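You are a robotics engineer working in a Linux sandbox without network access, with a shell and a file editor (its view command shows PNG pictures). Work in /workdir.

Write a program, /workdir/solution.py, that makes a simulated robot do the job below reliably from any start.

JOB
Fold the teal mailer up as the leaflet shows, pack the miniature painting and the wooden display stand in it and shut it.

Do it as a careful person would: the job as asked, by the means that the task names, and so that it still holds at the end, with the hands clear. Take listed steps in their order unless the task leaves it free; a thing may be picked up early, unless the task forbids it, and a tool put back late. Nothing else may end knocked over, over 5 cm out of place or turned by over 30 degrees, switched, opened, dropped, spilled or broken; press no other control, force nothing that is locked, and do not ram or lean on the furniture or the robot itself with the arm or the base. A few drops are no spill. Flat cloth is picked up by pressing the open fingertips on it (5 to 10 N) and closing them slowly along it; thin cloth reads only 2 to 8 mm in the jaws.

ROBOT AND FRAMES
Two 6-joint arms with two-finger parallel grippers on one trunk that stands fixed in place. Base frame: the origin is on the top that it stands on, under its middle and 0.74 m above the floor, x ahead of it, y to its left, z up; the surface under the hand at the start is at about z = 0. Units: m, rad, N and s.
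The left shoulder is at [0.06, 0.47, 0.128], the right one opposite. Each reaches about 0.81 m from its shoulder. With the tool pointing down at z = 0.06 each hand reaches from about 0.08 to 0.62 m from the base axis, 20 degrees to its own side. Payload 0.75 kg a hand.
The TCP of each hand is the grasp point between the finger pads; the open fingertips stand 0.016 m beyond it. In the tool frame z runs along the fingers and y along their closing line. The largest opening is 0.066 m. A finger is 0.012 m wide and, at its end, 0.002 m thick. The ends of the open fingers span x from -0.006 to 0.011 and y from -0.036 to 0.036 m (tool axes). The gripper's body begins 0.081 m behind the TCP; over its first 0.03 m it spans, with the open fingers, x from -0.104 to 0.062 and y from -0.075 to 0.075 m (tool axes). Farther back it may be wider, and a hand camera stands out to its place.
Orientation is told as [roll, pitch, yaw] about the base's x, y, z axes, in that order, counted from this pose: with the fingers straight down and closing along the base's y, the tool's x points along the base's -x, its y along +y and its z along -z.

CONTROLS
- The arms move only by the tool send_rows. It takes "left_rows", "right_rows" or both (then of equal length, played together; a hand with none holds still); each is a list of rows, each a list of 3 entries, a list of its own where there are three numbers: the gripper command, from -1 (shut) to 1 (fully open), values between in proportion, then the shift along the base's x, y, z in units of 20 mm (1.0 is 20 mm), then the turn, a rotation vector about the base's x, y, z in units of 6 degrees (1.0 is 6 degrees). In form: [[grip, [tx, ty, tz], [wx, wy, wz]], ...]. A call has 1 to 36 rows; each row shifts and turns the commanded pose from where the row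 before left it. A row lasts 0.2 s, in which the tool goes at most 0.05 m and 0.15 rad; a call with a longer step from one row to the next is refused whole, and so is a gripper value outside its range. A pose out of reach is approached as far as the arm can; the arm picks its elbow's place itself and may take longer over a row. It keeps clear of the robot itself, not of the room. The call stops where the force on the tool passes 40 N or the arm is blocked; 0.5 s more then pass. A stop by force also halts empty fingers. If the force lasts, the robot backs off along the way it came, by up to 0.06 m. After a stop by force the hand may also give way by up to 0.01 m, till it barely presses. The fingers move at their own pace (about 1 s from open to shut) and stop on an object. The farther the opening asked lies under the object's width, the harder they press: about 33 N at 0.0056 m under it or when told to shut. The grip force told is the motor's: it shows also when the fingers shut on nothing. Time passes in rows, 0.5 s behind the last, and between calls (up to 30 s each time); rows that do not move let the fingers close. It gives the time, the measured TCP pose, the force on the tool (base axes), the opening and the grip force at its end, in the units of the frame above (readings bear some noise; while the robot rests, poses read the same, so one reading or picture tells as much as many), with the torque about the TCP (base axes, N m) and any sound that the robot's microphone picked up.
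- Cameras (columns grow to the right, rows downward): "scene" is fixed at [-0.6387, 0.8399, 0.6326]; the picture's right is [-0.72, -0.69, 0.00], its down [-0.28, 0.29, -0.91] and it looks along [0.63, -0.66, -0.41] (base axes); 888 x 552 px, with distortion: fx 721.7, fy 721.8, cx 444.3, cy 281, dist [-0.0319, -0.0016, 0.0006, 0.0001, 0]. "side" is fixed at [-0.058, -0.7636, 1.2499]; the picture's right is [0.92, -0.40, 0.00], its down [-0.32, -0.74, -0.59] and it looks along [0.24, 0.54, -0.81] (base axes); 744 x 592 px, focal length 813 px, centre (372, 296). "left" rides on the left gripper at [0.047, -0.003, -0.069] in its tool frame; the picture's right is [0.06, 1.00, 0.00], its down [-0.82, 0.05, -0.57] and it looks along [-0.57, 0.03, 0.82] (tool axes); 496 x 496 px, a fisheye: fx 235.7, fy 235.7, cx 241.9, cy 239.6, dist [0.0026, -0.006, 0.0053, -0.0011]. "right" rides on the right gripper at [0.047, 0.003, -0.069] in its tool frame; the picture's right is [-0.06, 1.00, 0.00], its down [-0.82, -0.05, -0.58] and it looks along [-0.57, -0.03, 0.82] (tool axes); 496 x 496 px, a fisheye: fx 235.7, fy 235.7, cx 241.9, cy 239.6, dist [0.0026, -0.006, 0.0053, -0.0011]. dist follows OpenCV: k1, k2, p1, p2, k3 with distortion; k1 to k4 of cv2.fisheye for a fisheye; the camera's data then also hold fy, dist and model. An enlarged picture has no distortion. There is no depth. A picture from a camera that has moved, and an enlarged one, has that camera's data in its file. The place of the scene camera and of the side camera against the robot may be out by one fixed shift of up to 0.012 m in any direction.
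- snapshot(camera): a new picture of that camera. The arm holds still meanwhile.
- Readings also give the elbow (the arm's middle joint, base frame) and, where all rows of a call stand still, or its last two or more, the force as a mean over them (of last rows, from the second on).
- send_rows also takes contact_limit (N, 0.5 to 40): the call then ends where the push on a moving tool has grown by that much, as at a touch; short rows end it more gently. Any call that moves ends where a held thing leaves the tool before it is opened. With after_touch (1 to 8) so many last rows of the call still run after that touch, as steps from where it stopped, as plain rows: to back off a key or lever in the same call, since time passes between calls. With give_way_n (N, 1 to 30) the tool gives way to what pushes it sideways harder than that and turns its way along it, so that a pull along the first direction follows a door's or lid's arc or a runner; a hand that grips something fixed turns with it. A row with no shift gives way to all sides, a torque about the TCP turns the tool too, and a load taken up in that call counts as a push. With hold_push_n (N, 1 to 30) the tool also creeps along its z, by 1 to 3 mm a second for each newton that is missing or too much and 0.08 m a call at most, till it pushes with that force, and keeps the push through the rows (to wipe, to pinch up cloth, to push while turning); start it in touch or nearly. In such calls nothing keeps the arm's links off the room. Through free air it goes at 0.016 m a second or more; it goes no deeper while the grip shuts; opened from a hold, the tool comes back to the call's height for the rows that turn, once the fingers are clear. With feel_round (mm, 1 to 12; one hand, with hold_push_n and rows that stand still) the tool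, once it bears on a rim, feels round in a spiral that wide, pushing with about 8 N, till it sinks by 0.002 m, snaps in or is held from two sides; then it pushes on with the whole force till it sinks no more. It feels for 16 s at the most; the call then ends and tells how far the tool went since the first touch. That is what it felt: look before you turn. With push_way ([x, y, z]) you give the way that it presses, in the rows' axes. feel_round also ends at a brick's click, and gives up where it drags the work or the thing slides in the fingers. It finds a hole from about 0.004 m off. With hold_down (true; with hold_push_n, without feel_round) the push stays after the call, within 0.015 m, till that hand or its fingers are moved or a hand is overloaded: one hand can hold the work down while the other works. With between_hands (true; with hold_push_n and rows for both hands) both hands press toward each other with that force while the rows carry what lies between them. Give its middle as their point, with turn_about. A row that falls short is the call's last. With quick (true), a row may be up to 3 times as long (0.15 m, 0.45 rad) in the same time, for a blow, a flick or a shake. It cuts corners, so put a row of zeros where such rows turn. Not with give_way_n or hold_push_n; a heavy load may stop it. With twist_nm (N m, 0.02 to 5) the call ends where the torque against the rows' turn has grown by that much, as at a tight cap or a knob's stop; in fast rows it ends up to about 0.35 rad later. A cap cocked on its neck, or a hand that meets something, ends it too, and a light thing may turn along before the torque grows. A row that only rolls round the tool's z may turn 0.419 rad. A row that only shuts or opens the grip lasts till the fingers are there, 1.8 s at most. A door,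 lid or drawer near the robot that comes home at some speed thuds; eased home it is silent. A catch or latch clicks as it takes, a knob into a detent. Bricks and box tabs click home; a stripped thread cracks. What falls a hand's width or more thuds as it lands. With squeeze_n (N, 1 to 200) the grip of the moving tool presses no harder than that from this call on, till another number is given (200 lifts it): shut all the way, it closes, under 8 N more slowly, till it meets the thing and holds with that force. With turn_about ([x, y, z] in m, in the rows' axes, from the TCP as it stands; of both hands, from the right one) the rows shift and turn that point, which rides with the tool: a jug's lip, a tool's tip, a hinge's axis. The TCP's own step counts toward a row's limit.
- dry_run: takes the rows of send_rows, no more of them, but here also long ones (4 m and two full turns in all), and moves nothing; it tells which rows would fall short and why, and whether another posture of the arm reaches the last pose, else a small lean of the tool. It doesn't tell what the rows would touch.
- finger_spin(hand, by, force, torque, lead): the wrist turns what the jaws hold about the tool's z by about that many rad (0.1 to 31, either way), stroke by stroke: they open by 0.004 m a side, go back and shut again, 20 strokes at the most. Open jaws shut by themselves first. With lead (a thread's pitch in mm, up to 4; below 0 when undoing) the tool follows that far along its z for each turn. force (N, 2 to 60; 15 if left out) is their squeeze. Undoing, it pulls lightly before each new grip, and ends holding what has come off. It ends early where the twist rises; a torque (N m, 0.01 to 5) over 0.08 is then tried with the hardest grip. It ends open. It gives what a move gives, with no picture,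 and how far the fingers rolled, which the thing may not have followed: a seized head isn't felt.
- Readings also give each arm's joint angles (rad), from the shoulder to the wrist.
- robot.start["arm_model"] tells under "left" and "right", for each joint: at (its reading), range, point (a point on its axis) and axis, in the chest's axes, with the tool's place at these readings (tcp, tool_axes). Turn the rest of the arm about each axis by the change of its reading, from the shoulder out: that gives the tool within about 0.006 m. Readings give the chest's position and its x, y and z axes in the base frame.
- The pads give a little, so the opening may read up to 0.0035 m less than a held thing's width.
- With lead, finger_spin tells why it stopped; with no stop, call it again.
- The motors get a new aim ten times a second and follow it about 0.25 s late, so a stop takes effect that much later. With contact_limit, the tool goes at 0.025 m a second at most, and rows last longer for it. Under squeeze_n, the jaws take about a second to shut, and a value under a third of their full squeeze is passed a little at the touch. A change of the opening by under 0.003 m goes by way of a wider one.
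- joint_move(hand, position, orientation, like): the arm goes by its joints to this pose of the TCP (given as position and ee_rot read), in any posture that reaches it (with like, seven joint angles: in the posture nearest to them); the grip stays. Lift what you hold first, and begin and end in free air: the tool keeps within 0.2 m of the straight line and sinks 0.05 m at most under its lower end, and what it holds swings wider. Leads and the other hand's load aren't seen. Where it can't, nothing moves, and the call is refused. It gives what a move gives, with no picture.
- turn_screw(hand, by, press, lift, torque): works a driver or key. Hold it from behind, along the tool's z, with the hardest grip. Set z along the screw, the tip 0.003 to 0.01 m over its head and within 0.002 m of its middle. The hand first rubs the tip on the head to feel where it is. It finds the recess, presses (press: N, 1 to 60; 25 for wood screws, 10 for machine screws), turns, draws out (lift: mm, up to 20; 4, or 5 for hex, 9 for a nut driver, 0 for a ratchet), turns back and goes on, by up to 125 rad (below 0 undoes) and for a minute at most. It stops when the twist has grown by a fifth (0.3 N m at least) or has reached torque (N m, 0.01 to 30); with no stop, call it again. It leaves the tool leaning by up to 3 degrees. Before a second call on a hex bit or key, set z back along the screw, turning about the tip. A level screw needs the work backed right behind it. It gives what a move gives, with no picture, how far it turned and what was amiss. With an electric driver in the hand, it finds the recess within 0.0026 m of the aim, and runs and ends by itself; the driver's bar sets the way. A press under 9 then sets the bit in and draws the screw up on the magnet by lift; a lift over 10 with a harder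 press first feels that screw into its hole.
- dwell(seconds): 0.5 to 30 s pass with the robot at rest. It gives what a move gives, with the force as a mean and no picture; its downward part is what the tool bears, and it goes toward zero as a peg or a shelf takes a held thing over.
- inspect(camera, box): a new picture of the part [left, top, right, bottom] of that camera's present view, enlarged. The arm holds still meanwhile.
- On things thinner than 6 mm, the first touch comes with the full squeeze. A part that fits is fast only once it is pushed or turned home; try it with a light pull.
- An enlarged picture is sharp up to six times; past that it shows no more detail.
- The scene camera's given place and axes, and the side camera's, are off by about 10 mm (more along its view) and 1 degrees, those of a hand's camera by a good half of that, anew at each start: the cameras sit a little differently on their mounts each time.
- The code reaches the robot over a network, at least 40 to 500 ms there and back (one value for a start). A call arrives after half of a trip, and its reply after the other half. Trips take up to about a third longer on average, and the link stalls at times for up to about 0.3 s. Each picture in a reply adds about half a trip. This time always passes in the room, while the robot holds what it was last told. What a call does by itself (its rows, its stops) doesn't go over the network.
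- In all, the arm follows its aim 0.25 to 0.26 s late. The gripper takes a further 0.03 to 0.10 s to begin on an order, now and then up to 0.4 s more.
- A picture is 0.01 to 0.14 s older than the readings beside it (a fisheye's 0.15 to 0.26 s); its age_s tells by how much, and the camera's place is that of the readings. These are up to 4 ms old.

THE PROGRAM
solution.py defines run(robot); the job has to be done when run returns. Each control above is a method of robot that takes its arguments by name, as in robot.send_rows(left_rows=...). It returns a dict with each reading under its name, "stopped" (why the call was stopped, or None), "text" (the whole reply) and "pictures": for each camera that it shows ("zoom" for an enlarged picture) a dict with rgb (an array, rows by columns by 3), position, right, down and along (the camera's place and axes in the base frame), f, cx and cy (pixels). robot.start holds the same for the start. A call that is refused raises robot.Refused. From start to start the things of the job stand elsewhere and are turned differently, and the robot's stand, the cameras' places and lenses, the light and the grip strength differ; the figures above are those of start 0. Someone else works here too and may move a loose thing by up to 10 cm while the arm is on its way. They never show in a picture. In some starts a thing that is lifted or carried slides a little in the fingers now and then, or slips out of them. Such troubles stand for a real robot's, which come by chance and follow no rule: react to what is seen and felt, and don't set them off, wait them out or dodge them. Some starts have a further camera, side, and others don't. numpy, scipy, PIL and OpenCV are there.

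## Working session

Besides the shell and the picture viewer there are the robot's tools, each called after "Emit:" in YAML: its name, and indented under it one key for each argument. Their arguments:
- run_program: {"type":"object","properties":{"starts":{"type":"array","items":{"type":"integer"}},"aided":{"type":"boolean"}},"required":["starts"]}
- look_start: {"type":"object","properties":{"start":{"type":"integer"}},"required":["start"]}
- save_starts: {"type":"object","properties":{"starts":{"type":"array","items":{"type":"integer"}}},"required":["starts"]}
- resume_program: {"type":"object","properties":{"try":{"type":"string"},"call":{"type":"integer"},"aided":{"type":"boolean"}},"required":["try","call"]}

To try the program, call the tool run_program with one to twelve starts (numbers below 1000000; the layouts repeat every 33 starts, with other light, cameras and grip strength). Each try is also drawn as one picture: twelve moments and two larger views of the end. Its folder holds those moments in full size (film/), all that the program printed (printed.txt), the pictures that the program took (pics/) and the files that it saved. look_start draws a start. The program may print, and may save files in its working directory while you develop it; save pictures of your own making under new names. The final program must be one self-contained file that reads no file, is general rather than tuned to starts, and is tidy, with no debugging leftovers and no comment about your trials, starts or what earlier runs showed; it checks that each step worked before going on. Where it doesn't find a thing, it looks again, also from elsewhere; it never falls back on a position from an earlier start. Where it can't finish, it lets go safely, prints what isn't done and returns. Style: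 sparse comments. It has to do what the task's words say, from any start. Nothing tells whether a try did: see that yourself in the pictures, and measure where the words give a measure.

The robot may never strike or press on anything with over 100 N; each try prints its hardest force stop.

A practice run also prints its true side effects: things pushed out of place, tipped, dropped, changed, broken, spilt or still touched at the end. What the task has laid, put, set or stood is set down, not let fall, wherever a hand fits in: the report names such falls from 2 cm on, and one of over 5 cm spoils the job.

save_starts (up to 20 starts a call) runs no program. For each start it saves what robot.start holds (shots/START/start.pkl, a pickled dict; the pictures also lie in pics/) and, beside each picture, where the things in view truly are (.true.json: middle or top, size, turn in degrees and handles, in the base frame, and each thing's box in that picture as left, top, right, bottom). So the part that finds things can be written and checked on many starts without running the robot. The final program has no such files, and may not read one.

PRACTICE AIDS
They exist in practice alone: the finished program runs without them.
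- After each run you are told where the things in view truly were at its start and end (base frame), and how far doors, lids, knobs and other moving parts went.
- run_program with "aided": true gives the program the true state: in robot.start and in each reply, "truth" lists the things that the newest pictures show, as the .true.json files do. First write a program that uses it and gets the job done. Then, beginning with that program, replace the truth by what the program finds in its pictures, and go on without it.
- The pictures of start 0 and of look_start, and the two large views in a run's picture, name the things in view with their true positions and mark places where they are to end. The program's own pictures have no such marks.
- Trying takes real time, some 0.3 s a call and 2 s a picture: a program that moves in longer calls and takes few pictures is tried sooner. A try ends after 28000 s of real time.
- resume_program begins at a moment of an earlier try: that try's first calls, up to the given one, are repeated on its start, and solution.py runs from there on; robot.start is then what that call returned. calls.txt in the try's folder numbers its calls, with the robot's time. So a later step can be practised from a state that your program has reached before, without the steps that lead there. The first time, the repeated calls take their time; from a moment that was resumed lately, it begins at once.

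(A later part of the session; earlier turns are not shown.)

```bash
cd /workdir && cat job.py && cat t16.py && cat dev.py && cat mk.py last.sh
```

```text
from core import *

U, V = np.eye(3)[:2]
KEPT = 0.57


def back_off(goal, far, grip=None):
    return Goal(goal.p - far * goal.R[:, 2], goal.R, goal.grip if grip is None else grip)


class Job(Bench):
    def go(self, ways, **how):
        if not self.move(ways, **how):
            raise Stuck('a hand was stopped on its way')

    def wait(self, seconds):
        self.take(self.robot.dwell(seconds=seconds))

    def park(self, *sides):
        self.go({s: Goal(np.array([190., s * 300, 170]), tool(15, -90, 0, s)) for s in sides}, swing=True, free=True)

    def shifted(self, goal, *by):
        return goal._replace(p=goal.p + rz(self.yaw) @ by)

    def approach(self, goals, far=70, near=8, via=(0, 0, 0)):
        self.go({s: self.shifted(back_off(g, far), *via) for s, g in goals.items()}, swing=True, free=True)
        self.go({s: back_off(g, near) for s, g in goals.items()}, step=20, free=True)

    def leave(self, *sides, far=70):
        self.go({s: [Goal(*self.arms[s].goal), back_off(Goal(*self.arms[s].goal), far)] for s in sides}, step=20)

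    def hold(self, places, force=25):
        """Presses the base down with shut fingers; places: side -> (u, v, R)."""
        goals = {s: self.at((u, v, 3 + 5.5 * abs(R[2, 0]) + 2.5 * abs(R[2, 1])), R, grip=-1) for s, (u, v, R) in places.items()}
        self.approach(goals)
        self.go({s: [g, g._replace(push=-force * UP)] for s, g in goals.items()}, step=4)

    def on(self, name, angles, u, v, R, force=0, width=0, off=0):
        """The goal that has a fingertip push on the outer face of a panel."""
        Q, t = fold({**self.angles, **angles})[name][:2]
        n = Q[:, 2]
        off += 5.5 * abs(n @ R[:, 0]) + (0 if width else 2.5 * abs(n @ R[:, 1]))
        return self.at(Q @ (u, v, -off) + t, R, finger(R, -n, width), width / 33 - 1, force * n)

    def pry(self, side, name, along, squeeze, camera):
        """Lifts a flat panel between one fingertip at its cut edge and the other on the card behind its crease."""
        arm, (_, hinge, way, outline) = self.arms[side], PANELS[name]
        way, length = np.array([*way, 0]), (np.subtract(outline, hinge) @ way).max()
        width = min(66, length + 4)
        pivot = np.array([*hinge, 3.5]) + along * (V if way[0] else U) + way * (length - width - 2)

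        def goal(tilt, push=0, out=0, grip=None):
            R = axes(way * sn(tilt) - UP * cs(tilt), camera)
            p = pivot + out * way + UP * max(0, -width * sn(tilt) - 3)
            return self.at(p, R, finger(R, -way, width), grip, -push * UP)
        self.approach({side: goal(-5.5, 0, 7, width / 33 - 1)}, 50, 5)
        idle = arm.moment
        self.go({side: [goal(-5.5, 0, 7), goal(-5.5, 6, 7)]}, step=3)
        pivot[2] += (arm.pose[0] - arm.goal[0])[2]
        self.go({side: [goal(-5.5, 0, 7), goal(-5.5, 1)]}, step=3)
        self.go({side: goal(-5, 20)})
        for tilt in np.arange(-4.4, 1, 0.6):
            self.go({side: goal(tilt, 22)})
            if (arm.moment - idle) @ rz(self.yaw) @ np.cross(way, UP) < -0.35:
                break
        print('tilt', tilt)
        self.go({side: goal(tilt, 22, grip=(length - 9) / 33 - 1)}, squeeze_n=squeeze)
        width = arm.width + 3
        self.go({side: [goal(a, 22) for a in np.linspace(tilt + 3, 43, 8)]}, step=3)
        self.wait(2)
        free = goal(43, grip=1)
        self.go({side: [free] * 3}, squeeze_n=200)
        self.go({side: Goal(free.p + 50 * UP, goal(20).R)}, step=12)
        self.angles[name] = 20

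    def swing_lid(self, held, seconds):
        """Takes the left wing between the fingers and swings the lid and the back wall up by it."""
        wing, start = ('wing', 1), self.angles.get('back', 0)

        def goal(back, flap, r, force=0):
            R = rv([0, np.radians(6 - 0.47 * back), 0]) @ tool(46, -112, 90)
            return self.on(wing, {'back': back, wing: flap}, 205, 97 + r, R, force, 24 + back / 8)
        self.approach({1: goal(start, 10, 62)}, near=0)
        self.go({1: [goal(start, 18, 42), goal(start, 30, 28, 1)]
                 + [goal(a, 36, 25, 2 + a / 60) for a in np.linspace(start + 5, held + 2, 8)]}, step=8)
        self.wait(seconds)
        self.angles['back'] = end = KEPT * held - 5
        self.go({1: [goal(a, 20, 30) for a in np.linspace(held, end, 4)] + [goal(end, 10, 70)]}, step=12)
        self.leave(1)

    def lift_lid(self):
        self.pry(1, ('wing', 1), 205, 13, -U)
        self.park(1)
        self.look()
        self.hold({-1: (max(-25, 140 - self.centre[0]), 0, tool(8, 90, 0))})
        self.swing_lid(72, 3)
        self.leave(-1)
        self.park(1, -1)

    def drag(self, centre, yaw):
        places = {s: (10, s * 70, tool(35, -90, 0, s)) for s in HANDS}
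        self.hold(places, 7)
        way, ways = unit(centre - self.centre), {s: [] for s in HANDS}
        poses = np.linspace([*self.centre, self.yaw], [*centre, yaw], 7)[1:]
        for *self.centre, self.yaw in poses:
            for s, (u, v, R) in places.items():
                ways[s].append(self.at((u, v, 6), R)._replace(push=2 * way - 7 * UP))
        self.centre = np.array(centre)
        self.go(ways, step=10)
        self.leave(1, -1)
        self.park(1, -1)

    def fold_back_wall(self, held=132):
        self.hold({-1: (-46, -19, tool(48, 23, -94))}, 28)
        self.swing_lid(held, 8)
        self.leave(-1)
        self.park(1, -1)

    def fold_front_wall(self, held=132):
        self.hold({-1: (6, 20, tool(20, 90, 95))})

        def goal(a, force, r=54, width=0):
            k = np.clip((a - 20) / 110, 0, 1)
            return self.on('front', {'front': a}, -66.5 - r, 65, tool(50 + 12 * k, -50 + 8 * k, 5), force, width)
        start = self.angles['front']
        self.approach({1: goal(7, 0, 85)}, 50, 0)
        self.go({1: [goal(8, 0, 58)] + [goal(a, min(9, 2 + (a - start) / 8)) for a in np.linspace(start, held, 10)]}, step=7)
        self.settle({1: goal(held, 9)})
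        self.wait(8)
        self.angles['front'] = KEPT * held
        self.go({1: [goal(a, max(0, (a - KEPT * held) / 5)) for a in np.linspace(held, KEPT * held - 10, 5)]}, step=10)
        self.leave(1, -1)
        self.park(1, -1)

    def fold_ears(self, s, held=134):
        self.hold({-s: (-5, -10 * s, tool(16, 90, 90, s))}, 20)
        for name, end, poses in ((('backear', s), 1, [(53, -103, 5), (54, -78, 20)]), (('frontear', s), -1, [(41, -90, 5), (40, -100, 5)])):
            def goal(a, force, off=0):
                R = tool(*np.add(poses[0], np.subtract(poses[1], poses[0]) * max(a, 0) / 140), s)
                return self.on(name, {name: a}, end * 102, s * 155, R, force, off=off)
            start = self.angles.get(name, 0)
            self.approach({s: goal(start, 0, 12)}, near=0)
            self.go({s: [goal(a, min(2.5, (a - start) / 15)) for a in np.linspace(start, held, 10)]}, step=9)
            self.settle({s: goal(held, 2.5)})
            self.wait(6)
            self.angles[name] = KEPT * held
            self.go({s: [goal(a, 0) for a in np.linspace(held, KEPT * held - 15, 4)]}, step=12)
            self.leave(s, far=80)
        self.leave(-s)
        self.park(1, -1)

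    def straddle(self, s, outer, bend, lean, force=0, r=45, off=0):
        """One fingertip on the inner wall's outer face and the other outside the outer wall."""
        top = bend * min(0.5, 0.03 + bend / 380)
        Q, t = fold({('outer', s): outer, ('top', s): top, ('inner', s): bend - top})['inner', s][:2]
        p, R = Q @ (0, s * (178 + r), -off) + t, tool(lean, -90, -90, s)
        width = np.clip((110 + 58 * cs(outer) - s * p[1]) / cs(lean), 0, 62) if bend > 70 else 62
        return self.at(p, R, finger(R, -s * V, width + 4 * (bend < 85)), width / 33 - 1, force * Q[:, 2])

    def raise_side(self, s):
        def goal(v, z, inward=0, up=0):
            return self.at((0, s * v, z), tool(48, -90, 0, s), grip=-1, push=(0, -s * inward, up))
        self.approach({s: goal(252, 7)}, 50, 0)
        self.go({s: [goal(228, 7), goal(220, 38, 0, 1), goal(196, 62, 1, 1), goal(175, 42, 2, 1), goal(164, 40, 2, 2),
                     goal(147, 54, 2, 1), goal(131, 57, 2)]}, step=7)
        self.wait(5)
        self.go({s: [goal(150, 52, 1), goal(175, 42), goal(225, 75)]}, step=14)

    def pin_ear(self, s, wall):
        """Pinches an ear and presses it onto the base, which stands its wall upright."""
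        name, end = (wall + 'ear', s), 1 if wall == 'back' else -1

        def goal(a, e, grip, push=0):
            Q, t = fold({wall: a, name: e})[name][:2]
            R = rz(end * s * (e - 90)) @ tool(11 + 11 * end, 0, 180)
            return self.at(Q @ (end * 94, s * 147, HALF) + t, R, (0, 0, 0), grip, -push * UP)
        a, e = self.angles[wall], self.angles[name]
        self.approach({s: goal(a, e, 0.1)}, 75, 0)
        self.go({s: goal(a, e, -1)})
        self.go({s: [goal(k, 90, -1, 5) for k in np.linspace(a, 91, 4)[1:]] + [goal(91, 90, -1, 12)]}, step=4)

    def let_go(self, s, grip=0.1, far=75):
        p, R = self.arms[s].goal
        self.go({s: [Goal(p, R, grip)] * 3 + [back_off(Goal(p, R), far)]}, step=20)
def side(b, s):
    b.hold({-s: (0, -40 * s, tool(14, 90, 90, s))}, 22)
    b.raise_side(s); b.leave(-s); b.look(); save(b, 'raised'); b.robot.quiet = False
    b.pin_ear(-s, 'back')
    g = lambda *a, **k: b.straddle(s, *a, **k)
    b.approach({s: g(40, 24, 15, 0, 50, 18)}, 10, 0, (0, 20 * s, 0))
    for way in ([g(42, 26, 15, 1, 52), g(60, 36, 15, 2, 52), g(72, 52, 18, 2, 52)], [g(78, 72, 24, 2, 50)], [g(86, 84, 18, 3, 48)], [g(89, 98, 10, 3)], [g(89, 112, 5, 3)],
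                [g(90, 128, 2, 4)], [g(90, 145, 0, 4)], [g(90, 160, 0, 4)], [g(90, 172, 0, 4)], [g(90, 180, 0, 4)]):
        b.go({s: way}, step=5)
    R = tool(0, -90, -90, s)
    b.go({s: [b.at((0, 105 * s, 20), R, grip=-1, push=-5 * UP)] * 3}, squeeze_n=15)
    b.go({s: [b.at((0, 105 * s, 20), R, grip=-1, push=-12 * UP)] * 3}, squeeze_n=200)
    b.wait(2); b.let_go(-s); b.let_go(s)
def main(robot):
    b = begin(robot); b.look(); print(robot.state(True)); robot.quiet = True
    side(b, 1)
import sys, pickle
np.set_printoptions(precision=1, suppress=True, linewidth=200)
SH = {'front wall': 'front', 'back wall': 'back', 'lid': 'lid', 'tuck flap': 'tuck'}
for _s, _n in HANDS.items():
    for _a, _b in {'front ear': 'frontear', 'back ear': 'backear', 'outer wall': 'outer', 'wall top': 'top', 'inner wall': 'inner', 'lid wing': 'wing'}.items():
        SH[_n + ' ' + _a] = (_b, _s)
def short(k):
    return {'front': 'F', 'back': 'B', 'lid': 'Lid', 'tuck': 'T'}[k] if isinstance(k, str) else 'lr'[k[1] < 0] + {'frontear': 'fe', 'backear': 'be', 'outer': 'o', 'top': 't', 'inner': 'i', 'wing': 'w'}[k[0]]
class Spy:
    def __init__(s, robot):
        s.robot, s.start, s.Refused, s.T, s.last, s.b, s.quiet = robot, robot.start, robot.Refused, {}, {}, None, False
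        s.note(robot.start)
    def note(s, r):
        s.T.update({t['name']: t for t in r.get('truth', [])}); s.time = r.get('time')
    def angles(s):
        return {v: s.T['teal mailer ' + k]['now'] for k, v in SH.items() if 'teal mailer ' + k in s.T}
    def state(s, full=False):
        m = s.T.get('teal mailer'); A = s.angles()
        now = {short(k): round(a) for k, a in A.items()}
        if m: now['M'] = f"{m['centre'][0]*1000:.0f},{m['centre'][1]*1000:.0f},{m['centre'][2]*1000:.0f},{(m['yaw']+270)%360-180:.0f},t{m['tilt']}"
        out = ' '.join(f'{k}={v}' for k, v in now.items() if v != (0 if full else s.last.get(k, 0))); s.last = now
        return out
    def __getattr__(s, name):
        def call(**k):
            r = getattr(s.robot, name)(**k); s.note(r)
            if name == 'send_rows' and (not s.quiet or r['stopped'] or 'out of reach' in r['text']):
                b = s.b; out = ''
                for side, h in HANDS.items():
                    if h + '_rows' in k:
                        a = b.arms[side]; a.read(r); M = rz(b.yaw)
                        out += f" {h[0].upper()}{b.local(*a.pose)[0].round().astype(int)} e{((a.pose[0]-a.goal[0])@M).round().astype(int)} F{(a.force@M).round().astype(int)} w{a.width:.0f}".replace('  ', ' ').replace('[ ', '[').replace('  ', ' ')
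                snd = [l for l in r['text'].split('\n') if 'sound' in l.lower() or 'click' in l.lower() or 'short' in l.lower()]
                print(f"{s.robot._n - 1}{out} {s.state()}", (r['stopped'] or '')[:75], *[l[:150] for l in snd])
            elif not s.quiet:
                st = s.state()
                if st: print(s.robot._n - 1, name, st)
            return r
        return call
def sync(b, pose=True):
    m = b.robot.T['teal mailer']; b.angles = b.robot.angles()
    if pose: b.centre = np.array([*m['centre'][:2], 0]) * 1000 + getattr(b, 'dc', 0); b.yaw = (m['yaw'] + 270) % 360 - 180 + getattr(b, 'dy', 0)
def save(b, name):
    d = {k: v for k, v in b.__dict__.items() if k not in ('robot', 'arms')}; d['n0'] = getattr(b, 'n0', 0) + b.robot.robot._n - 1
    pickle.dump((d, {s: a.__dict__ for s, a in b.arms.items()}, b.robot.T), open(name + '.pkl', 'wb')); print('SAVED', name, 'call', d['n0'], b.robot.state(True))
def load(cls, robot, blob):
    import base64
    d, arms, T = pickle.loads(base64.b64decode(blob)); b = cls.__new__(cls); b.__dict__.update(d); b.robot = robot; b.arms = {}; robot.b = b
    robot.T = {**T, **robot.T}; b.n0 = N0; b.carrying = False
    for s, a in arms.items():
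        b.arms[s] = Arm.__new__(Arm); b.arms[s].push = np.zeros(3); b.arms[s].extra = np.zeros(3); b.arms[s].__dict__.update(a)
    return b
class Aided(Job):
    def look(b, *a, **k): sync(b)
def begin(robot, cls=Aided):
    if BLOB: return load(cls, robot, BLOB)
    b = robot.b = cls(robot); sync(b); c, y = b.centre.copy(), b.yaw
    robot.quiet = True; n = b.calibrate(); robot.quiet = False; b.dc, b.dy = b.centre - c, b.yaw - y
    print('cal', n, b.dc, round(b.dy, 2), 'rms', b.cal[27:].std().round(2), *[np.r_[np.degrees(a.offset), a.mount[0] - a.given_mount[0]] for a in b.arms.values()])
    save(b, 'cal')
    return b
def run(robot):
    so = sys.stdout; sys.stdout = open('log.txt', 'w')
    try: main(Spy(robot))
    except Exception:
        import traceback; print(*traceback.format_exc().split('\n')[-8:], sep='\n')
    finally: sys.stdout.close(); sys.stdout = so
import sys,re,base64,os
parts=[f for f in ('vis.py','tips.py','core.py','job.py') if os.path.exists(f)]+['dev.py',sys.argv[1]]
src=''.join(re.sub(r'(?m)^from (vis|tips|core|job) import \*\n','',open(f).read())+'\n' for f in parts)
blob=base64.b64encode(open(sys.argv[2],'rb').read()).decode() if len(sys.argv)>2 else ''
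open('solution.py','w').write(src+f'BLOB={blob!r}\nN0={sys.argv[3] if blob else 0}\n')
compile(src,'s','exec')
D=$(ls -d runs/* | tail -1); cut -c1-${1:-150} $D/log.txt
```

```bash
cd /workdir && cat vis.py tips.py
```

```text
import cv2
import numpy as np
from scipy.ndimage import map_coordinates
from scipy.spatial.transform import Rotation

UP = np.array([0., 0, 1])


def rv(v):
    return Rotation.from_rotvec(v).as_matrix()


def lg(R):
    return Rotation.from_matrix(R).as_rotvec()


def unit(v):
    v = np.asarray(v, float)
    return v / np.linalg.norm(v)


def sn(d):
    return np.sin(np.radians(d))


def cs(d):
    return np.cos(np.radians(d))


def rz(d):
    return rv(UP * np.radians(d))


def die_line():
    """name: (parent, hinge point, way away from the hinge, outline) in mm; u runs to the lid, v to the left."""
    def both(half):
        return half + [(u, -v) for u, v in half[::-1]]

    def ends(half):
        return half + [(-u, v) for u, v in half[::-1]]
    notch = [(-130 + 10 * sn(a), 10 * cs(a)) for a in (0, 25, 50, 75)]
    corner = [(293.5 + 22 * sn(a), 70.5 + 22 * cs(a)) for a in (0, 22.5, 45, 67.5, 90)]
    slots = [(66.5, 108.3), (-66.5, 108.3)]
    P = {'base': (None, (0, 0), (1, 0), both(slots)),
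         'front': ('base', (-66.5, 0), (-1, 0), both([(-66.5, 105), (-130, 105)] + notch)),
         'back': ('base', (66.5, 0), (1, 0), both([(66.5, 105), (129.5, 105)])),
         'lid': ('back', (129.5, 0), (1, 0), both([(129.5, 97), (259.1, 97)])),
         'tuck': ('lid', (259.1, 0), (1, 0), both([(259.1, 92.5)] + corner))}
    ear = [(69, 105), (69, 163), (72.6, 168), (111, 168), (124.2, 143.5), (126.5, 105)]
    wing = [(131.7, 97), (133, 105), (137, 114), (145.2, 124), (158, 133.9), (171, 141.8), (187, 151),
            (233.3, 151), (252, 97)]
    for s in (1, -1):
        side = {'frontear': ('front', 105, [(-u, v) for u, v in ear]), 'backear': ('back', 105, ear),
                'wing': ('lid', 97, wing), 'outer': ('base', 108.3, ends([(67.5, 108.3), (67.5, 171.3)])),
                'top': (('outer', s), 171.3, ends([(63.5, 171.3), (63.5, 178)])),
                'inner': (('top', s), 178, ends([(63.5, 178), (60.5, 240)]))}
        for name, (parent, v0, outline) in side.items():
            P[name, s] = (parent, (0, s * v0), (0, s), [(u, s * v) for u, v in outline])
    return P


PANELS = die_line()
SLOTS = [[(a * 21, b * 100), (a * 48.5, b * 100), (a * 48.5, b * 104.5), (a * 21, b * 104.5)]
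         for a in (1, -1) for b in (1, -1)]
HALF = 1.5


def inside(poly, pts):
    a = np.asarray(poly, float)
    b = np.roll(a, -1, 0)
    x, y = pts[:, :1], pts[:, 1:2]
    cross = (a[:, 1] > y) != (b[:, 1] > y)
    at = a[:, 0] + (y - a[:, 1]) * (b[:, 0] - a[:, 0]) / (b[:, 1] - a[:, 1] + 1e-12)
    return (cross & (x < at)).sum(1) % 2 == 1


def cut_edges():
    """Points on each panel's cut edges, with the direction that leads off the panel."""
    out = {}
    for name, (parent, _, _, outline) in PANELS.items():
        joined = [P[3] for n, P in PANELS.items() if n == parent or P[0] == name]
        pts, off = [], []
        for loop in [outline] + (SLOTS if name == 'base' else []):
            for a, b in zip(np.array(loop, float), np.roll(loop, -1, 0)):
                L = np.linalg.norm(b - a)
                if L < 3.9:
                    continue
                n = max(1, int(L / 4))
                p = a + (b - a) * ((np.arange(n) + 0.5) / n)[:, None]
                d = np.array([b[1] - a[1], a[0] - b[0]]) / L
                if inside(loop, p[:1] + 0.2 * d)[0] == (loop is outline):
                    d = -d
                free = ~np.any([inside(j, p + 0.3 * d) for j in joined], 0)
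                pts += list(p[free])
                off += [d] * free.sum()
        out[name] = (np.c_[pts, np.full(len(pts), HALF)], np.c_[off, np.zeros(len(off))])
    return out


EDGES = cut_edges()


def fold(angles):
    """Each panel's placement (R, t) and its hinge (point, axis) in the mailer's frame."""
    out = {}
    for name, (parent, at, way, _) in PANELS.items():
        R, t = out[parent][:2] if parent else (np.eye(3), np.zeros(3))
        at, axis = np.array([*at, HALF]), np.cross([*way, 0], UP)
        Q = R @ rv(axis * np.radians(angles.get(name, 0)))
        out[name] = (Q, R @ at + t - Q @ at, R @ at + t, R @ axis)
    return out


def chain(name):
    return [name] + chain(PANELS[name][0]) if name else []


class View:
    def __init__(self, pic):
        self.pic = pic
        self.R = Rotation.from_matrix(np.array([pic['right'], pic['down'], pic['along']]).T).as_matrix()
        self.p = 1000 * np.array(pic['position'], float)
        self.f = np.array([pic['f'], pic.get('fy', pic['f'])])
        self.c = np.array([pic['cx'], pic['cy']])
        self.k = np.zeros(5) if pic.get('dist') is None else np.array(pic['dist'], float)
        self.fisheye = pic.get('model') == 'fisheye'
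        self.rgb = cv2.GaussianBlur(pic['rgb'].astype(np.float32), (0, 0), 0.6)
        r, g, b = np.moveaxis(self.rgb, 2, 0)
        self.light = self.rgb.max(2)
        pale = (self.rgb.min(2) > 0.62 * self.light) & (self.light > 90) & (g < 1.25 * r)
        self.white = np.median(self.rgb[pale] / g[pale, None], 0) if pale.sum() > 500 else np.ones(3)
        self.teal = g - r / self.white[0]
        self.card = (self.teal > 0.25 * self.light + 3) & (b < 1.7 * g * self.white[2])
        dark = ((self.light < 75) & ~self.card).astype(np.uint8)
        self.robot = cv2.dilate(cv2.morphologyEx(dark, cv2.MORPH_OPEN, np.ones((9, 9))), np.ones((7, 7))) > 0

    def project(self, X):
        k = self.k
        if self.fisheye:
            r = np.hypot(X[:, 0], X[:, 1]) + 1e-9
            th = np.arctan2(r, X[:, 2])
            xy = X[:, :2] * (th * np.polyval([*k[3::-1], 1], th ** 2) / r)[:, None]
        else:
            xy = X[:, :2] / np.maximum(X[:, 2:], 1)
            xy = xy * np.polyval([k[1], k[0], 1], np.minimum((xy ** 2).sum(1), 2))[:, None]
        return xy * self.f + self.c

    def rays(self, px):
        xy = (np.asarray(px, float) - self.c) / self.f
        d = np.linalg.norm(xy, axis=1) + 1e-9
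        r = d.copy()
        for _ in range(6):
            r = d / np.polyval([*self.k[(3 if self.fisheye else 1)::-1], 1], r ** 2)
        th = r if self.fisheye else np.arctan(r)
        return np.c_[xy * (np.sin(th) / d)[:, None], np.cos(th)]

    def sample(self, image, px):
        return map_coordinates(image, [px[..., 1], px[..., 0]], order=1, mode='constant', output=np.float32)


def hits(placed, eye, X):
    """For the sight lines from the eye through X: where (as a share of the way) each meets each panel."""
    out = np.full((len(placed), len(X)), np.inf)
    for i, (name, (R, t, _, _)) in enumerate(placed.items()):
        e, x = (eye - t) @ R, (X - t) @ R
        s = (HALF + HALF * np.sign(e[2] - HALF) - e[2]) / (x[:, 2] - e[2] + 1e-9)
        hit = (s > 0) & inside(PANELS[name][3], (e + (x - e) * s[:, None])[:, :2])
        out[i, hit] = s[hit]
    return out


def visible_edges(view, R, p, placed):
    """The cut edges that the camera (R, p in the mailer's frame) should see as the end of a teal face."""
    flat, X, off, owner, faces = [], [], [], [], []
    for i, (name, (Q, t, _, _)) in enumerate(placed.items()):
        pts, d = EDGES[name]
        e = (p - t) @ Q
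        q = pts + UP * HALF * np.sign(e[2] - HALF)
        sight = (e - q) / np.linalg.norm(e - q, axis=1)[:, None]
        keep = np.abs(sight[:, 2]) > 0.15
        flat += [q[keep]]
        X += [q[keep] @ Q.T + t]
        off += [d[keep] @ Q.T]
        faces += [(sight * d).sum(1)[keep]]
        owner += [i] * keep.sum()
    flat, X, off, faces, owner = *map(np.concatenate, (flat, X, off, faces)), np.array(owner)
    dist = np.linalg.norm(X - p, axis=1)
    inner, outer = hits(placed, p, X - 2 * off), hits(placed, p, X + 3 * off)
    inner[owner, np.arange(len(X))] = outer[owner, np.arange(len(X))] = np.inf
    keep = (np.minimum(inner.min(0), outer.min(0)) > 1 - 1 / dist) & (((X - p) @ R)[:, 2] > 0.3 * dist)
    keep &= np.isinf(outer.min(0)) | (faces * 3 * view.f[0] / dist > 1.2)
    along = np.cross(np.array([Q[:, 2] for Q, *_ in placed.values()])[owner], off)
    return flat[keep], owner[keep], off[keep], along[keep]


def find_edges(view, px, normal, reach):
    """Along each normal: how far off the teal face ends, and whether such an end was found."""
    s = np.arange(-reach - 3, reach + 3.1, 0.5)
    at = px[:, None] + normal[:, None] * s[:, None]
    teal, light = view.sample(view.teal, at), view.sample(view.light, at)
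    drop = teal[:, :-4] - teal[:, 4:]
    face = np.roll(teal > 0.25 * light + 3, 1, 1)[:, :-4]
    good = face & (drop > 0.2 * teal[:, :-4] + 2)
    good &= view.sample(view.robot, at)[:, 2:-2] == 0
    good[:, 1:-1] &= (drop[:, 1:-1] >= drop[:, :-2]) & (drop[:, 1:-1] >= drop[:, 2:])
    good[:, [0, -1]] = False
    s = s[2:-2]
    j = np.clip(np.where(good, np.minimum(drop, 25) / (1 + (2 * s / reach) ** 2), 0).argmax(1), 1, len(s) - 2)
    i = np.arange(len(px))
    a, b, c = drop[i, j - 1], drop[i, j], drop[i, j + 1]
    return s[j] + 0.25 * np.clip((a - c) / np.minimum(a - 2 * b + c, -1e-6), -1, 1), good[i, j]


def fit(view, R, p, angles, spread, shift=6., turn=3., reaches=(24, 16, 10, 6, 4, 3), dbg=None):
    """Fits the camera's pose in the mailer's frame and the hinges named in spread to one picture."""
    names, free = list(PANELS), list(spread)
    moves = np.array([[h in chain(n) for h in free] for n in names], float).reshape(len(names), -1)
    prior = np.diag(1 / np.r_[[shift] * 3, [np.radians(turn)] * 3, np.radians(list(spread.values()))] ** 2)
    x, angles = np.zeros(6 + len(free)), dict(angles)

    def edge_points():
        return np.einsum('nij,nj->ni', np.array([P[0] for P in placed.values()])[owner], flat) + \
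            np.array([P[1] for P in placed.values()])[owner]
    placed = fold(angles)
    for reach in reaches:
        flat, owner, off, along = visible_edges(view, R, p, placed)
        X = edge_points()
        px = view.project((X - p) @ R)
        tangent = view.project((X + along - p) @ R) - px
        normal = tangent[:, ::-1] * [1, -1] / (np.linalg.norm(tangent, axis=1)[:, None] + 1e-9)
        normal *= np.sign(((view.project((X + off - p) @ R) - px) * normal).sum(1))[:, None]
        shown = (view.sample(view.robot, px) == 0) & (view.sample(view.light, px) > 0)
        d, found = find_edges(view, px, normal, reach)
        target, found = (px * normal).sum(1) + d, found & shown
        for _ in range(4):
            X = edge_points()
            C = (X - p) @ R
            now = view.project(C)
            miss = target - (now * normal).sum(1)
            G = np.stack([((view.project(C + 0.1 * e) - now) * normal).sum(1) / 0.1 for e in np.eye(3)], 1) @ R.T
            J = np.c_[-G, np.cross(G, X - p), moves[owner] * np.array(
                [(np.cross(placed[h][3], X - placed[h][2]) * G).sum(1) for h in free]).reshape(len(free), len(X)).T]
            scale = max(0.6, reach / 5)
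            w = found / (1 + (miss / scale) ** 2) / (2.5 * scale) ** 2
            H = J.T @ (J * w[:, None]) + prior
            step = np.linalg.solve(H, J.T @ (w * miss) - prior @ x)
            x += step
            R, p = rv(step[3:6]) @ R, p + step[:3]
            for h, a in zip(free, step[6:]):
                angles[h] = angles.get(h, 0) + np.degrees(a)
            placed = fold(angles)
    match = found & (np.abs(miss) < 1.2)
    if dbg is not None:
        dbg.update(px=now, match=match, shown=shown, found=found, miss=miss, flat=flat, owner=owner, normal=normal, G=G, off=off)
    cov = np.linalg.inv(H)
    return dict(R=R, p=p, angles=angles, matched=match.sum(), shown=shown.sum(), cov=cov,
                sigma=dict(zip(free, np.degrees(np.sqrt(np.diag(cov)[6:])))))
from vis import *
def tip_corners(views):
    """The two corners of each open fingertip in a hand camera's pictures: left pair, then right pair."""
    light = np.percentile([v.light for v in views], 80, axis=0).astype(np.float32)
    x0, y0 = (views[0].c - [200, 130]).astype(int)
    fine = cv2.resize(light[y0:y0 + 220, x0:x0 + 400], None, fx=4, fy=4, interpolation=cv2.INTER_CUBIC)
    level = (np.percentile(fine, 15) + cv2.dilate(fine, np.ones((25, 25)))) / 2
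    dark = cv2.morphologyEx((fine < np.minimum(level, 100)).astype(np.uint8), cv2.MORPH_OPEN, np.ones((5, 5)))
    out = []
    for side, half in ((1, dark[:, :800]), (-1, dark[:, :799:-1])):
        loops = cv2.findContours(np.ascontiguousarray(half), cv2.RETR_EXTERNAL, cv2.CHAIN_APPROX_NONE)[0]
        c = max(loops, key=cv2.contourArea)[:, 0].astype(float)
        c = np.roll(c, -np.argmax(c @ [0.8, -1]), 0)
        dist = np.linalg.norm(c - c[0], axis=1) / 4
        lines = []
        for way, near, far in ((1, 4, 22), (-1, 4, 14), (-1, 28, 46)):
            d = dist[::way]
            q = c[::way][np.argmax(d > near):np.argmax(d > far)]
            n = np.linalg.svd(q - q.mean(0), full_matrices=False)[2][1]
            lines.append([*n, -n @ q.mean(0)])
        for a, b in zip(lines, lines[1:]):
            x, y, w = np.cross(a, b)
            out.append([x0 - 0.375 + (x / w if side > 0 else 1599 - x / w) / 4, y0 - 0.375 + y / w / 4])
    return np.array(out)
```

Emit:
resume_program:
  try: "040_start23"
  call: 165
  aided: true

```text
start 23: the program ran to its end; ended at 450 s after 23 calls; force stops 1, the hardest at 44 N; side effects: mailer right back ear is still touched; mailer left side is still touched; mailer left inner is still touched; picture: runs/042_start23/film.png
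truly, at the start (base frame, m): teal mailer middle [0.217, 0.042, 0.002], turned -84.0 degrees; miniature painting middle [0.35, 0.441, 0.008], turned 47.0 degrees; teal mailer inside top [0.221, 0.042, 0.003], turned -84.0 degrees; wooden display stand middle [0.066, -0.298, 0.008], turned -8.0 degrees; teal mailer right back ear middle [0.326, -0.083, 0.002], turned to 0.0 degrees (shut 90.0, open 0.0); teal mailer right lid wing middle [0.423, -0.059, 0.002], turned to 0.0 degrees (shut 90.0, open 0.0); teal mailer right outer wall middle [0.23, -0.098, 0.002], turned to 0.0 degrees (shut 90.0, open 0.0); teal mailer right wall top middle [0.233, -0.132, 0.002], turned to 0.0 degrees (shut 90.0, open 0.0); teal mailer back wall middle [0.314, 0.051, 0.002], turned to -0.0 degrees (shut 90.0, open 0.0); teal mailer right inner wall middle [0.237, -0.166, 0.002], turned to 0.0 degrees (shut 90.0, open 0.0); orange colour block middle [0.338, -0.24, 0.008], turned -7.0 degrees; teal mailer lid middle [0.41, 0.06, 0.002], turned to -0.0 degrees (shut 90.0, open 0.0); teal mailer right front ear middle [0.133, -0.102, 0.002], turned to -0.0 degrees (shut 90.0, open 0.0); teal mailer left back ear middle [0.3, 0.185, 0.002], turned to 0.0 degrees (shut 90.0, open 0.0); teal mailer tuck flap middle [0.503, 0.069, 0.002], turned to -0.0 degrees (shut 90.0, open 0.0); teal mailer left outer wall middle [0.203, 0.181, 0.002], turned to 0.0 degrees (shut 90.0, open 0.0)
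truly, at the end (base frame, m): teal mailer middle [0.24, -0.006, 0.002], turned -84.0 degrees; miniature painting middle [0.35, 0.441, 0.008], turned 47.0 degrees; teal mailer inside top [0.244, -0.005, 0.003], turned -84.0 degrees; wooden display stand middle [0.066, -0.298, 0.008], turned -8.0 degrees; teal mailer left inner wall middle [0.232, 0.07, 0.066], turned to 92.8 degrees (shut 90.0, open 0.0); teal mailer left wall top middle [0.228, 0.101, 0.068], turned to 6.3 degrees (shut 90.0, open 0.0); teal mailer right back ear middle [0.287, -0.104, 0.031], turned to 93.9 degrees (shut 90.0, open 0.0); teal mailer left outer wall middle [0.228, 0.102, 0.033], turned to 90.4 degrees (shut 90.0, open 0.0); teal mailer right outer wall middle [0.255, -0.145, 0.002], turned to 0.2 degrees (shut 90.0, open 0.0); teal mailer left back ear middle [0.264, 0.102, 0.031], turned to 90.0 degrees (shut 90.0, open 0.0); teal mailer right front ear middle [0.204, -0.121, 0.039], turned to 78.3 degrees (shut 90.0, open 0.0); teal mailer left front ear middle [0.181, 0.09, 0.04], turned to 95.9 degrees (shut 90.0, open 0.0); teal mailer left lid wing middle [0.295, 0.074, 0.131], turned to 169.4 degrees (shut 90.0, open 0.0); teal mailer right wall top middle [0.259, -0.18, 0.002], turned to 0.0 degrees (shut 90.0, open 0.0); teal mailer right inner wall middle [0.262, -0.212, 0.013], turned to 21.1 degrees (shut 90.0, open 0.0); teal mailer right lid wing middle [0.32, -0.118, 0.131], turned to 0.0 degrees (shut 90.0, open 0.0)
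truly, parts that move: teal mailer right back ear turns from 90 (shut) to 0 (open) degrees: 0 at the start, 0 to 94.8 on the way, 93.9 at the end; teal mailer right lid wing turns from 90 (shut) to 0 (open) degrees: 0 at the start, 0 to 0 on the way, 0 at the end; teal mailer right outer wall turns from 90 (shut) to 0 (open) degrees: 0 at the start, 0 to 0.2 on the way, 0.2 at the end; teal mailer right wall top turns from 90 (shut) to 0 (open) degrees: 0 at the start, 0 to 0 on the way, 0 at the end; teal mailer back wall turns from 90 (shut) to 0 (open) degrees: -0 at the start, -0 to 90.7 on the way, 90.7 at the end; teal mailer right inner wall turns from 90 (shut) to 0 (open) degrees: 0 at the start, 0 to 21.1 on the way, 21.1 at the end; teal mailer lid turns from 90 (shut) to 0 (open) degrees: -0 at the start, -0 to 0.5 on the way, 0.4 at the end; teal mailer right front ear turns from 90 (shut) to 0 (open) degrees: -0 at the start, -0 to 79.5 on the way, 78.3 at the end
```

```bash
cd /workdir && sh last.sh 190; ls runs/042_start23 runs/042_start23/film
```

```text
F=69 B=65 lfe=77 lbe=78 li=21 lw=21 rfe=79 rbe=80 ri=21 M=242,3,2,4,t0
SAVED raised call 174 F=69 B=66 lfe=77 lbe=78 lo=43 lt=1 li=23 lw=21 rfe=79 rbe=80 ri=21 M=242,3,2,4,t0
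10 R[12 -114 113] e[0 3 0] F[3 4 0] w36  
11 R[42 -116 44] e[1 -4 0] F[-1 1 2] w36  
12 R[40 -115 41] e[0 -3 -3] F[-1 -4 1] w2 rbe=86 M=233,-9,2,10,t0 
13 R[25 -108 23] e[1 -3 -5] F[1 0 10] w2 B=90 lo=40 rbe=93 M=238,-3,2,6,t0 
14 L[1 254 84] e[1 -1 0] F[1 0 -2] w62  
15 L[1 233 75] e[1 1 0] F[-2 2 0] w62 B=91 
16 L[2 133 103] e[2 1 1] F[-1 7 2] w61 lfe=82 lbe=89 lo=73 lt=8 li=36 lw=91 rbe=94 M=239,-4,2,6,t0 
17 L[3 102 88] e[3 0 2] F[1 1 6] w47 lfe=84 lo=77 lt=13 li=54 lw=168 rfe=80 rbe=95 M=240,-6,2,6,t0 
18 L[4 92 74] e[4 1 2] F[-2 5 6] w52 lfe=86 lo=82 li=72 lw=172 rfe=79 
19 L[4 85 66] e[4 -1 4] F[0 4 7] w50 lfe=91 lbe=90 lo=86 lt=10 li=87 rbe=94 
20 L[4 81 65] e[4 -6 12] F[-1 4 15] w49 lfe=97 lo=90 lt=7 li=90 
21 L[4 79 65] e[4 -9 23] F[-3 6 26] w45 lbe=91 lt=5 li=93 lw=171 
22 L[4 79 64] e[4 -13 33] F[-3 8 36] w43 lfe=95 lbe=97 lo=91 lt=-1 li=100 lw=170 
23 L[4 80 65] e[4 -18 40] F[0 -2 3] w47 lfe=96 lbe=90 lo=90 lt=8 li=91 rfe=78 stopped in row 2 (left hand): the force on the tool passed its limit at 44 
    ~~~~^^^^^^
  File "solution.py", line 805, in side
    b.go({s: way}, step=5)
    ~~~~^^^^^^^^^^^^^^^^^^
  File "solution.py", line 558, in go
    raise Stuck('a hand was stopped on its way')
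<run_path>.Stuck: a hand was stopped on its way

runs/042_start23:
calls.txt
film
film.png
log.txt
printed.txt
raised.pkl
solution.py

runs/042_start23/film:
00_393s.png
01_393s.png
02_419s.png
03_419s.png
04_419s.png
05_419s.png
06_442s.png
07_442s.png
08_442s.png
09_442s.png
10_450s.png
11_450s.png
```

View /workdir/runs/042_start23/film.png

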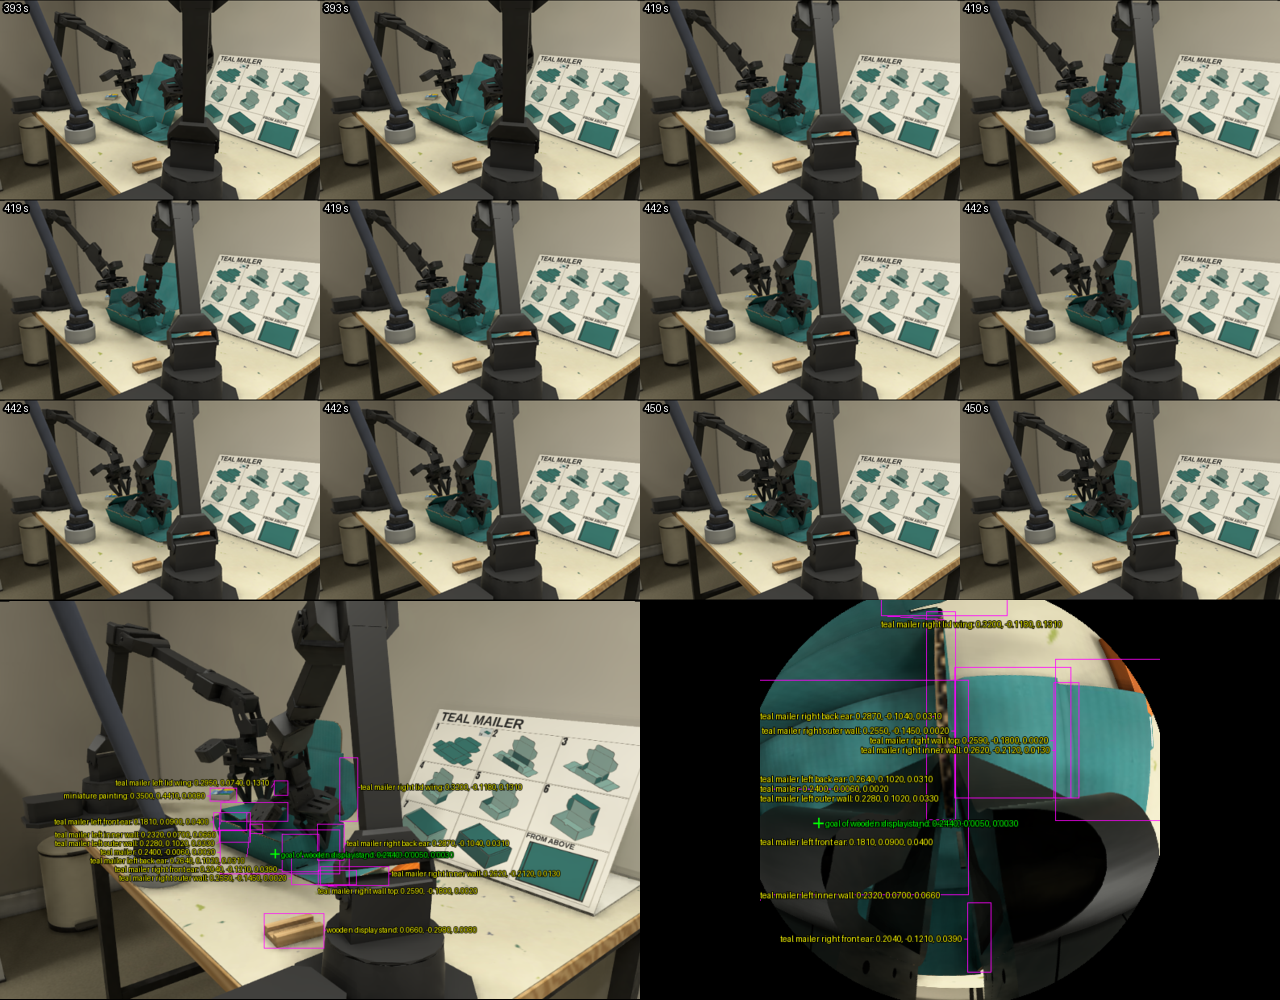

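```bash
cd /workdir && grep -E "(F|B)=1[2-9][0-9]" runs/*/log.txt runs/*/printed.txt | cut -c1-190 | head -50; grep -l "ear" runs/*/log.txt | head -3; cat sim.py
```

```text
runs/031_start23/log.txt:36 L[-26 82 45] e[12 5 -16] F[-9 0 2] w31 F=136 lfe=-2 rfe=-2 
runs/031_start23/log.txt:37 L[-21 82 39] e[5 5 -15] F[-13 10 19] w30 F=145 lfe=-20 rfe=-20 
runs/032_start23/log.txt:42 L[30 38 39] e[-3 -12 -5] F[14 -4 8] w0 B=134 Lid=-32 T=1 lw=18 M=232,-2,2,1,t0 
runs/034_start23/log.txt:34 L[-48 108 96] e[-1 -4 2] F[3 -3 2] w26 B=133 Lid=-2 lw=47 
runs/035_start23/log.txt:54 L[-30 69 42] e[5 4 -3] F[-4 0 5] w0 F=134 
runs/035_start23/log.txt:55 L[-30 69 42] e[5 4 -4] F[-2 1 3] w0 F=135 lfe=-1 rfe=-1 
runs/035_start23/log.txt:56 L[-31 69 43] e[4 4 -3] F[0 4 2] w0 F=134 
runs/035_start23/log.txt:57 L[-34 66 46] e[1 1 0] F[-1 4 2] w0 F=129 
runs/030_start23/log.txt
runs/033_start23/log.txt
runs/035_start23/log.txt
from core import *
import pickle, itertools
from scipy.spatial import ConvexHull
np.set_printoptions(precision=1, suppress=True, linewidth=200)
START = pickle.load(open('shots/23/start.pkl', 'rb'))
class R0: start = START
def box(x, y, z): return np.array(list(itertools.product(x, y, z)), float)
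def parts(w):
    P = {}
    for s in (1, -1):
        def ring(d): return [(x, s * y, 15.5 - d) for x in (-1.5 - d * .364, 9.5 + d * .25) for y in (w / 2 + d * .087, min(w / 2 + 2.5 + d * .445, w / 2 + 40))]
        P['tip%+d' % s] = np.array(ring(0) + ring(22)); P['fin%+d' % s] = np.array(ring(22) + ring(84) + ring(96))
    P['rail'] = box((-41, 29), (-76, 76), (-81, -104)); P['fish'] = box((29, 64), (-20, 20), (-70, -100))
    P['dummy'] = box((-65, -120), (-23, 23), (-90, -138)); P['brk'] = box((-30, -70), (-15, 15), (-104, -130))
    P['wrist'] = box((-33, 33), (-35, 35), (-104, -215))
    return {k: v - TIP for k, v in P.items()}
_c = {}
def shape(w):
    w = round(w / 3) * 3
    if w not in _c:
        P = parts(w); pts = []
        for v in P.values():
            pts += [a + (b - a) * s for a, b in itertools.combinations(v, 2) for s in np.linspace(0, 1, 2 + int(np.linalg.norm(a - b) / 14))]
        _c[w] = (P, {k: ConvexHull(v).equations for k, v in P.items()}, np.unique(np.round(np.array(pts) / 4) * 4, axis=0))
    return _c[w]
GRID = {}
for n, P in PANELS.items():
    o = np.array(P[3], float); g = np.array([(x, y) for x in np.arange(o[:, 0].min(), o[:, 0].max(), 9) for y in np.arange(o[:, 1].min() + .1, o[:, 1].max(), 9)])
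    e = np.concatenate([np.linspace(a, b, 2 + int(np.linalg.norm(a - b) / 4)) for a, b in zip(o, np.roll(o, -1, 0))])
    g = np.r_[g[inside(o, g)], e]; GRID[n] = np.c_[g, np.full(len(g), 1.5)]
POLE = np.array([(50 * cs(a), 50 * sn(a), z) for a in range(0, 360, 20) for z in range(0, 90, 12)] + [(48 - .36 * z + 25 * cs(a), 25 * sn(a), z) for a in range(0, 360, 30) for z in range(85, 500, 12)])
LEAF = np.array([(425 + .4 * z, y, z) for y in range(-500, -60, 15) for z in range(0, 270, 15)])
class Sim(Bench):
    def __init__(s, x=240, y=0, yaw=0):
        Bench.__init__(s, R0); s.centre, s.yaw = np.array([x, y, 0.]), yaw
    def dist(s, g, w, X, skip=()):
        P, E, _ = shape(w); x = (X - g[0]) @ g[1]
        return min(((x @ e[:, :3].T + e[:, 3]).max(1).min(), k) for k, e in E.items() if k[:3] not in skip)
    def cloud(s, side, g, w):
        a = s.arms[side]; pv = getattr(s, 'prev', None)
        q = a.ik(g[0], g[1], pv[side], False) if pv and side in pv else a.posture(g[0], g[1]); P = a.links(q)[2]
        if pv is not None: pv[side] = q
        arm = np.r_[np.linspace(P[1], P[2], 12), np.linspace(P[2], P[4], 14)]
        m = min((q - a.range[:, 0]).min(), (a.range[:, 1] - q).min(), q[2] - .3, q[4] - .05) if np.linalg.norm(a.fk(q)[0] - g[0]) < 1 else -1
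        return shape(w)[2] @ g[1].T + g[0], arm, m, q
    def check(s, hands, angles, touch={}):
        """hands: side -> (goal, width); touch: side -> {panel: parts that may touch}. Returns {what: clearance}."""
        placed = fold(angles); M = rz(s.yaw); out = {}
        X = {n: (GRID[n] @ placed[n][0].T + placed[n][1]) @ M.T + s.centre for n in PANELS}
        C = {side: s.cloud(side, g, w) for side, (g, w) in hands.items()}
        for side, (g, w) in hands.items():
            h = HANDS[side][0].upper(); pts, arm, m, q = C[side]; out[h + ' joint'] = (m - .05) * 70
            z, k = min(((v @ g[1].T + g[0])[:, 2].min(), k) for k, v in shape(w)[0].items() if k[:3] != 'tip'); out[f'{h} {k} table'] = z + (8 if k[:3] == 'fin' else -3)
            for nm, O in (('pole', POLE), ('leaf', LEAF)):
                d, k = s.dist(g, w, O); out[f'{h} {k} {nm}'] = d - 5
                out[f'{h} arm {nm}'] = np.linalg.norm(arm[:, None] - O[::3], axis=2).min() - 35
            for n in PANELS:
                if X[n][:, 2].max() < 5: continue
                d, k = s.dist(g, w, X[n], touch.get(side, {}).get(n, ())); out[f'{h} {k} {n}'] = d - 1.5
                out[f'{h} arm {n}'] = np.linalg.norm(arm[12:, None] - X[n][::5], axis=2).min() - 32
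            if -side in hands:
                d, k = s.dist(g, w, C[-side][0]); out[f'{h} {k} other'] = d - 8
                d, k = s.dist(g, w, C[-side][1]); out[f'{h} {k} otherarm'] = d - 40
        return out
    def worst(s, frames):
        out = {}; s.prev = {}
        for i, f in enumerate(frames):
            for k, v in s.check(*f).items():
                if v < out.get(k, (1e9,))[0]: out[k] = (v, i)
        return sorted((round(v), k, i) for k, (v, i) in out.items())
def show(W, n=7): print(' | '.join(f'{v} {k}@{i}' for v, k, i in W[:n]).replace("'", ''))
def search(make, x0, sig, sims, n=150, cap=18, seed=0):
    rg = np.random.default_rng(seed); x0, sig = np.array(x0, float), np.array(sig, float)
    def score(x):
        W = sorted(sum((s.worst(make(s, *x)) for s in sims), []))
        return -sum(max(0, cap - w[0]) ** 2 for w in W) - 3 * (((x - x0) / np.maximum(sig, 1e-9)) ** 2).sum(), W
    best = (*score(x0), x0)
    for i in range(n):
        x = best[2] + sig * rg.normal(size=len(x0)) * (rg.random(len(x0)) < 0.4) * (1 - 0.75 * i / n)
        sc = score(x)
        if sc[0] > best[0]: best = (*sc, x)
    print(best[2].round(), round(best[0])); show(best[1]); return best[2]
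def on(name, angles, u, v, off=0):
    Q, t = fold(angles)[name][:2]; return Q @ (u, v, -off) + t
```

```bash
cd /workdir && cut -c1-150 runs/031_start23/log.txt | sed -n 22,60p; echo; cut -c1-130 runs/035_start23/log.txt | sed -n 42,70p
```

```text
39 dwell F=72
```

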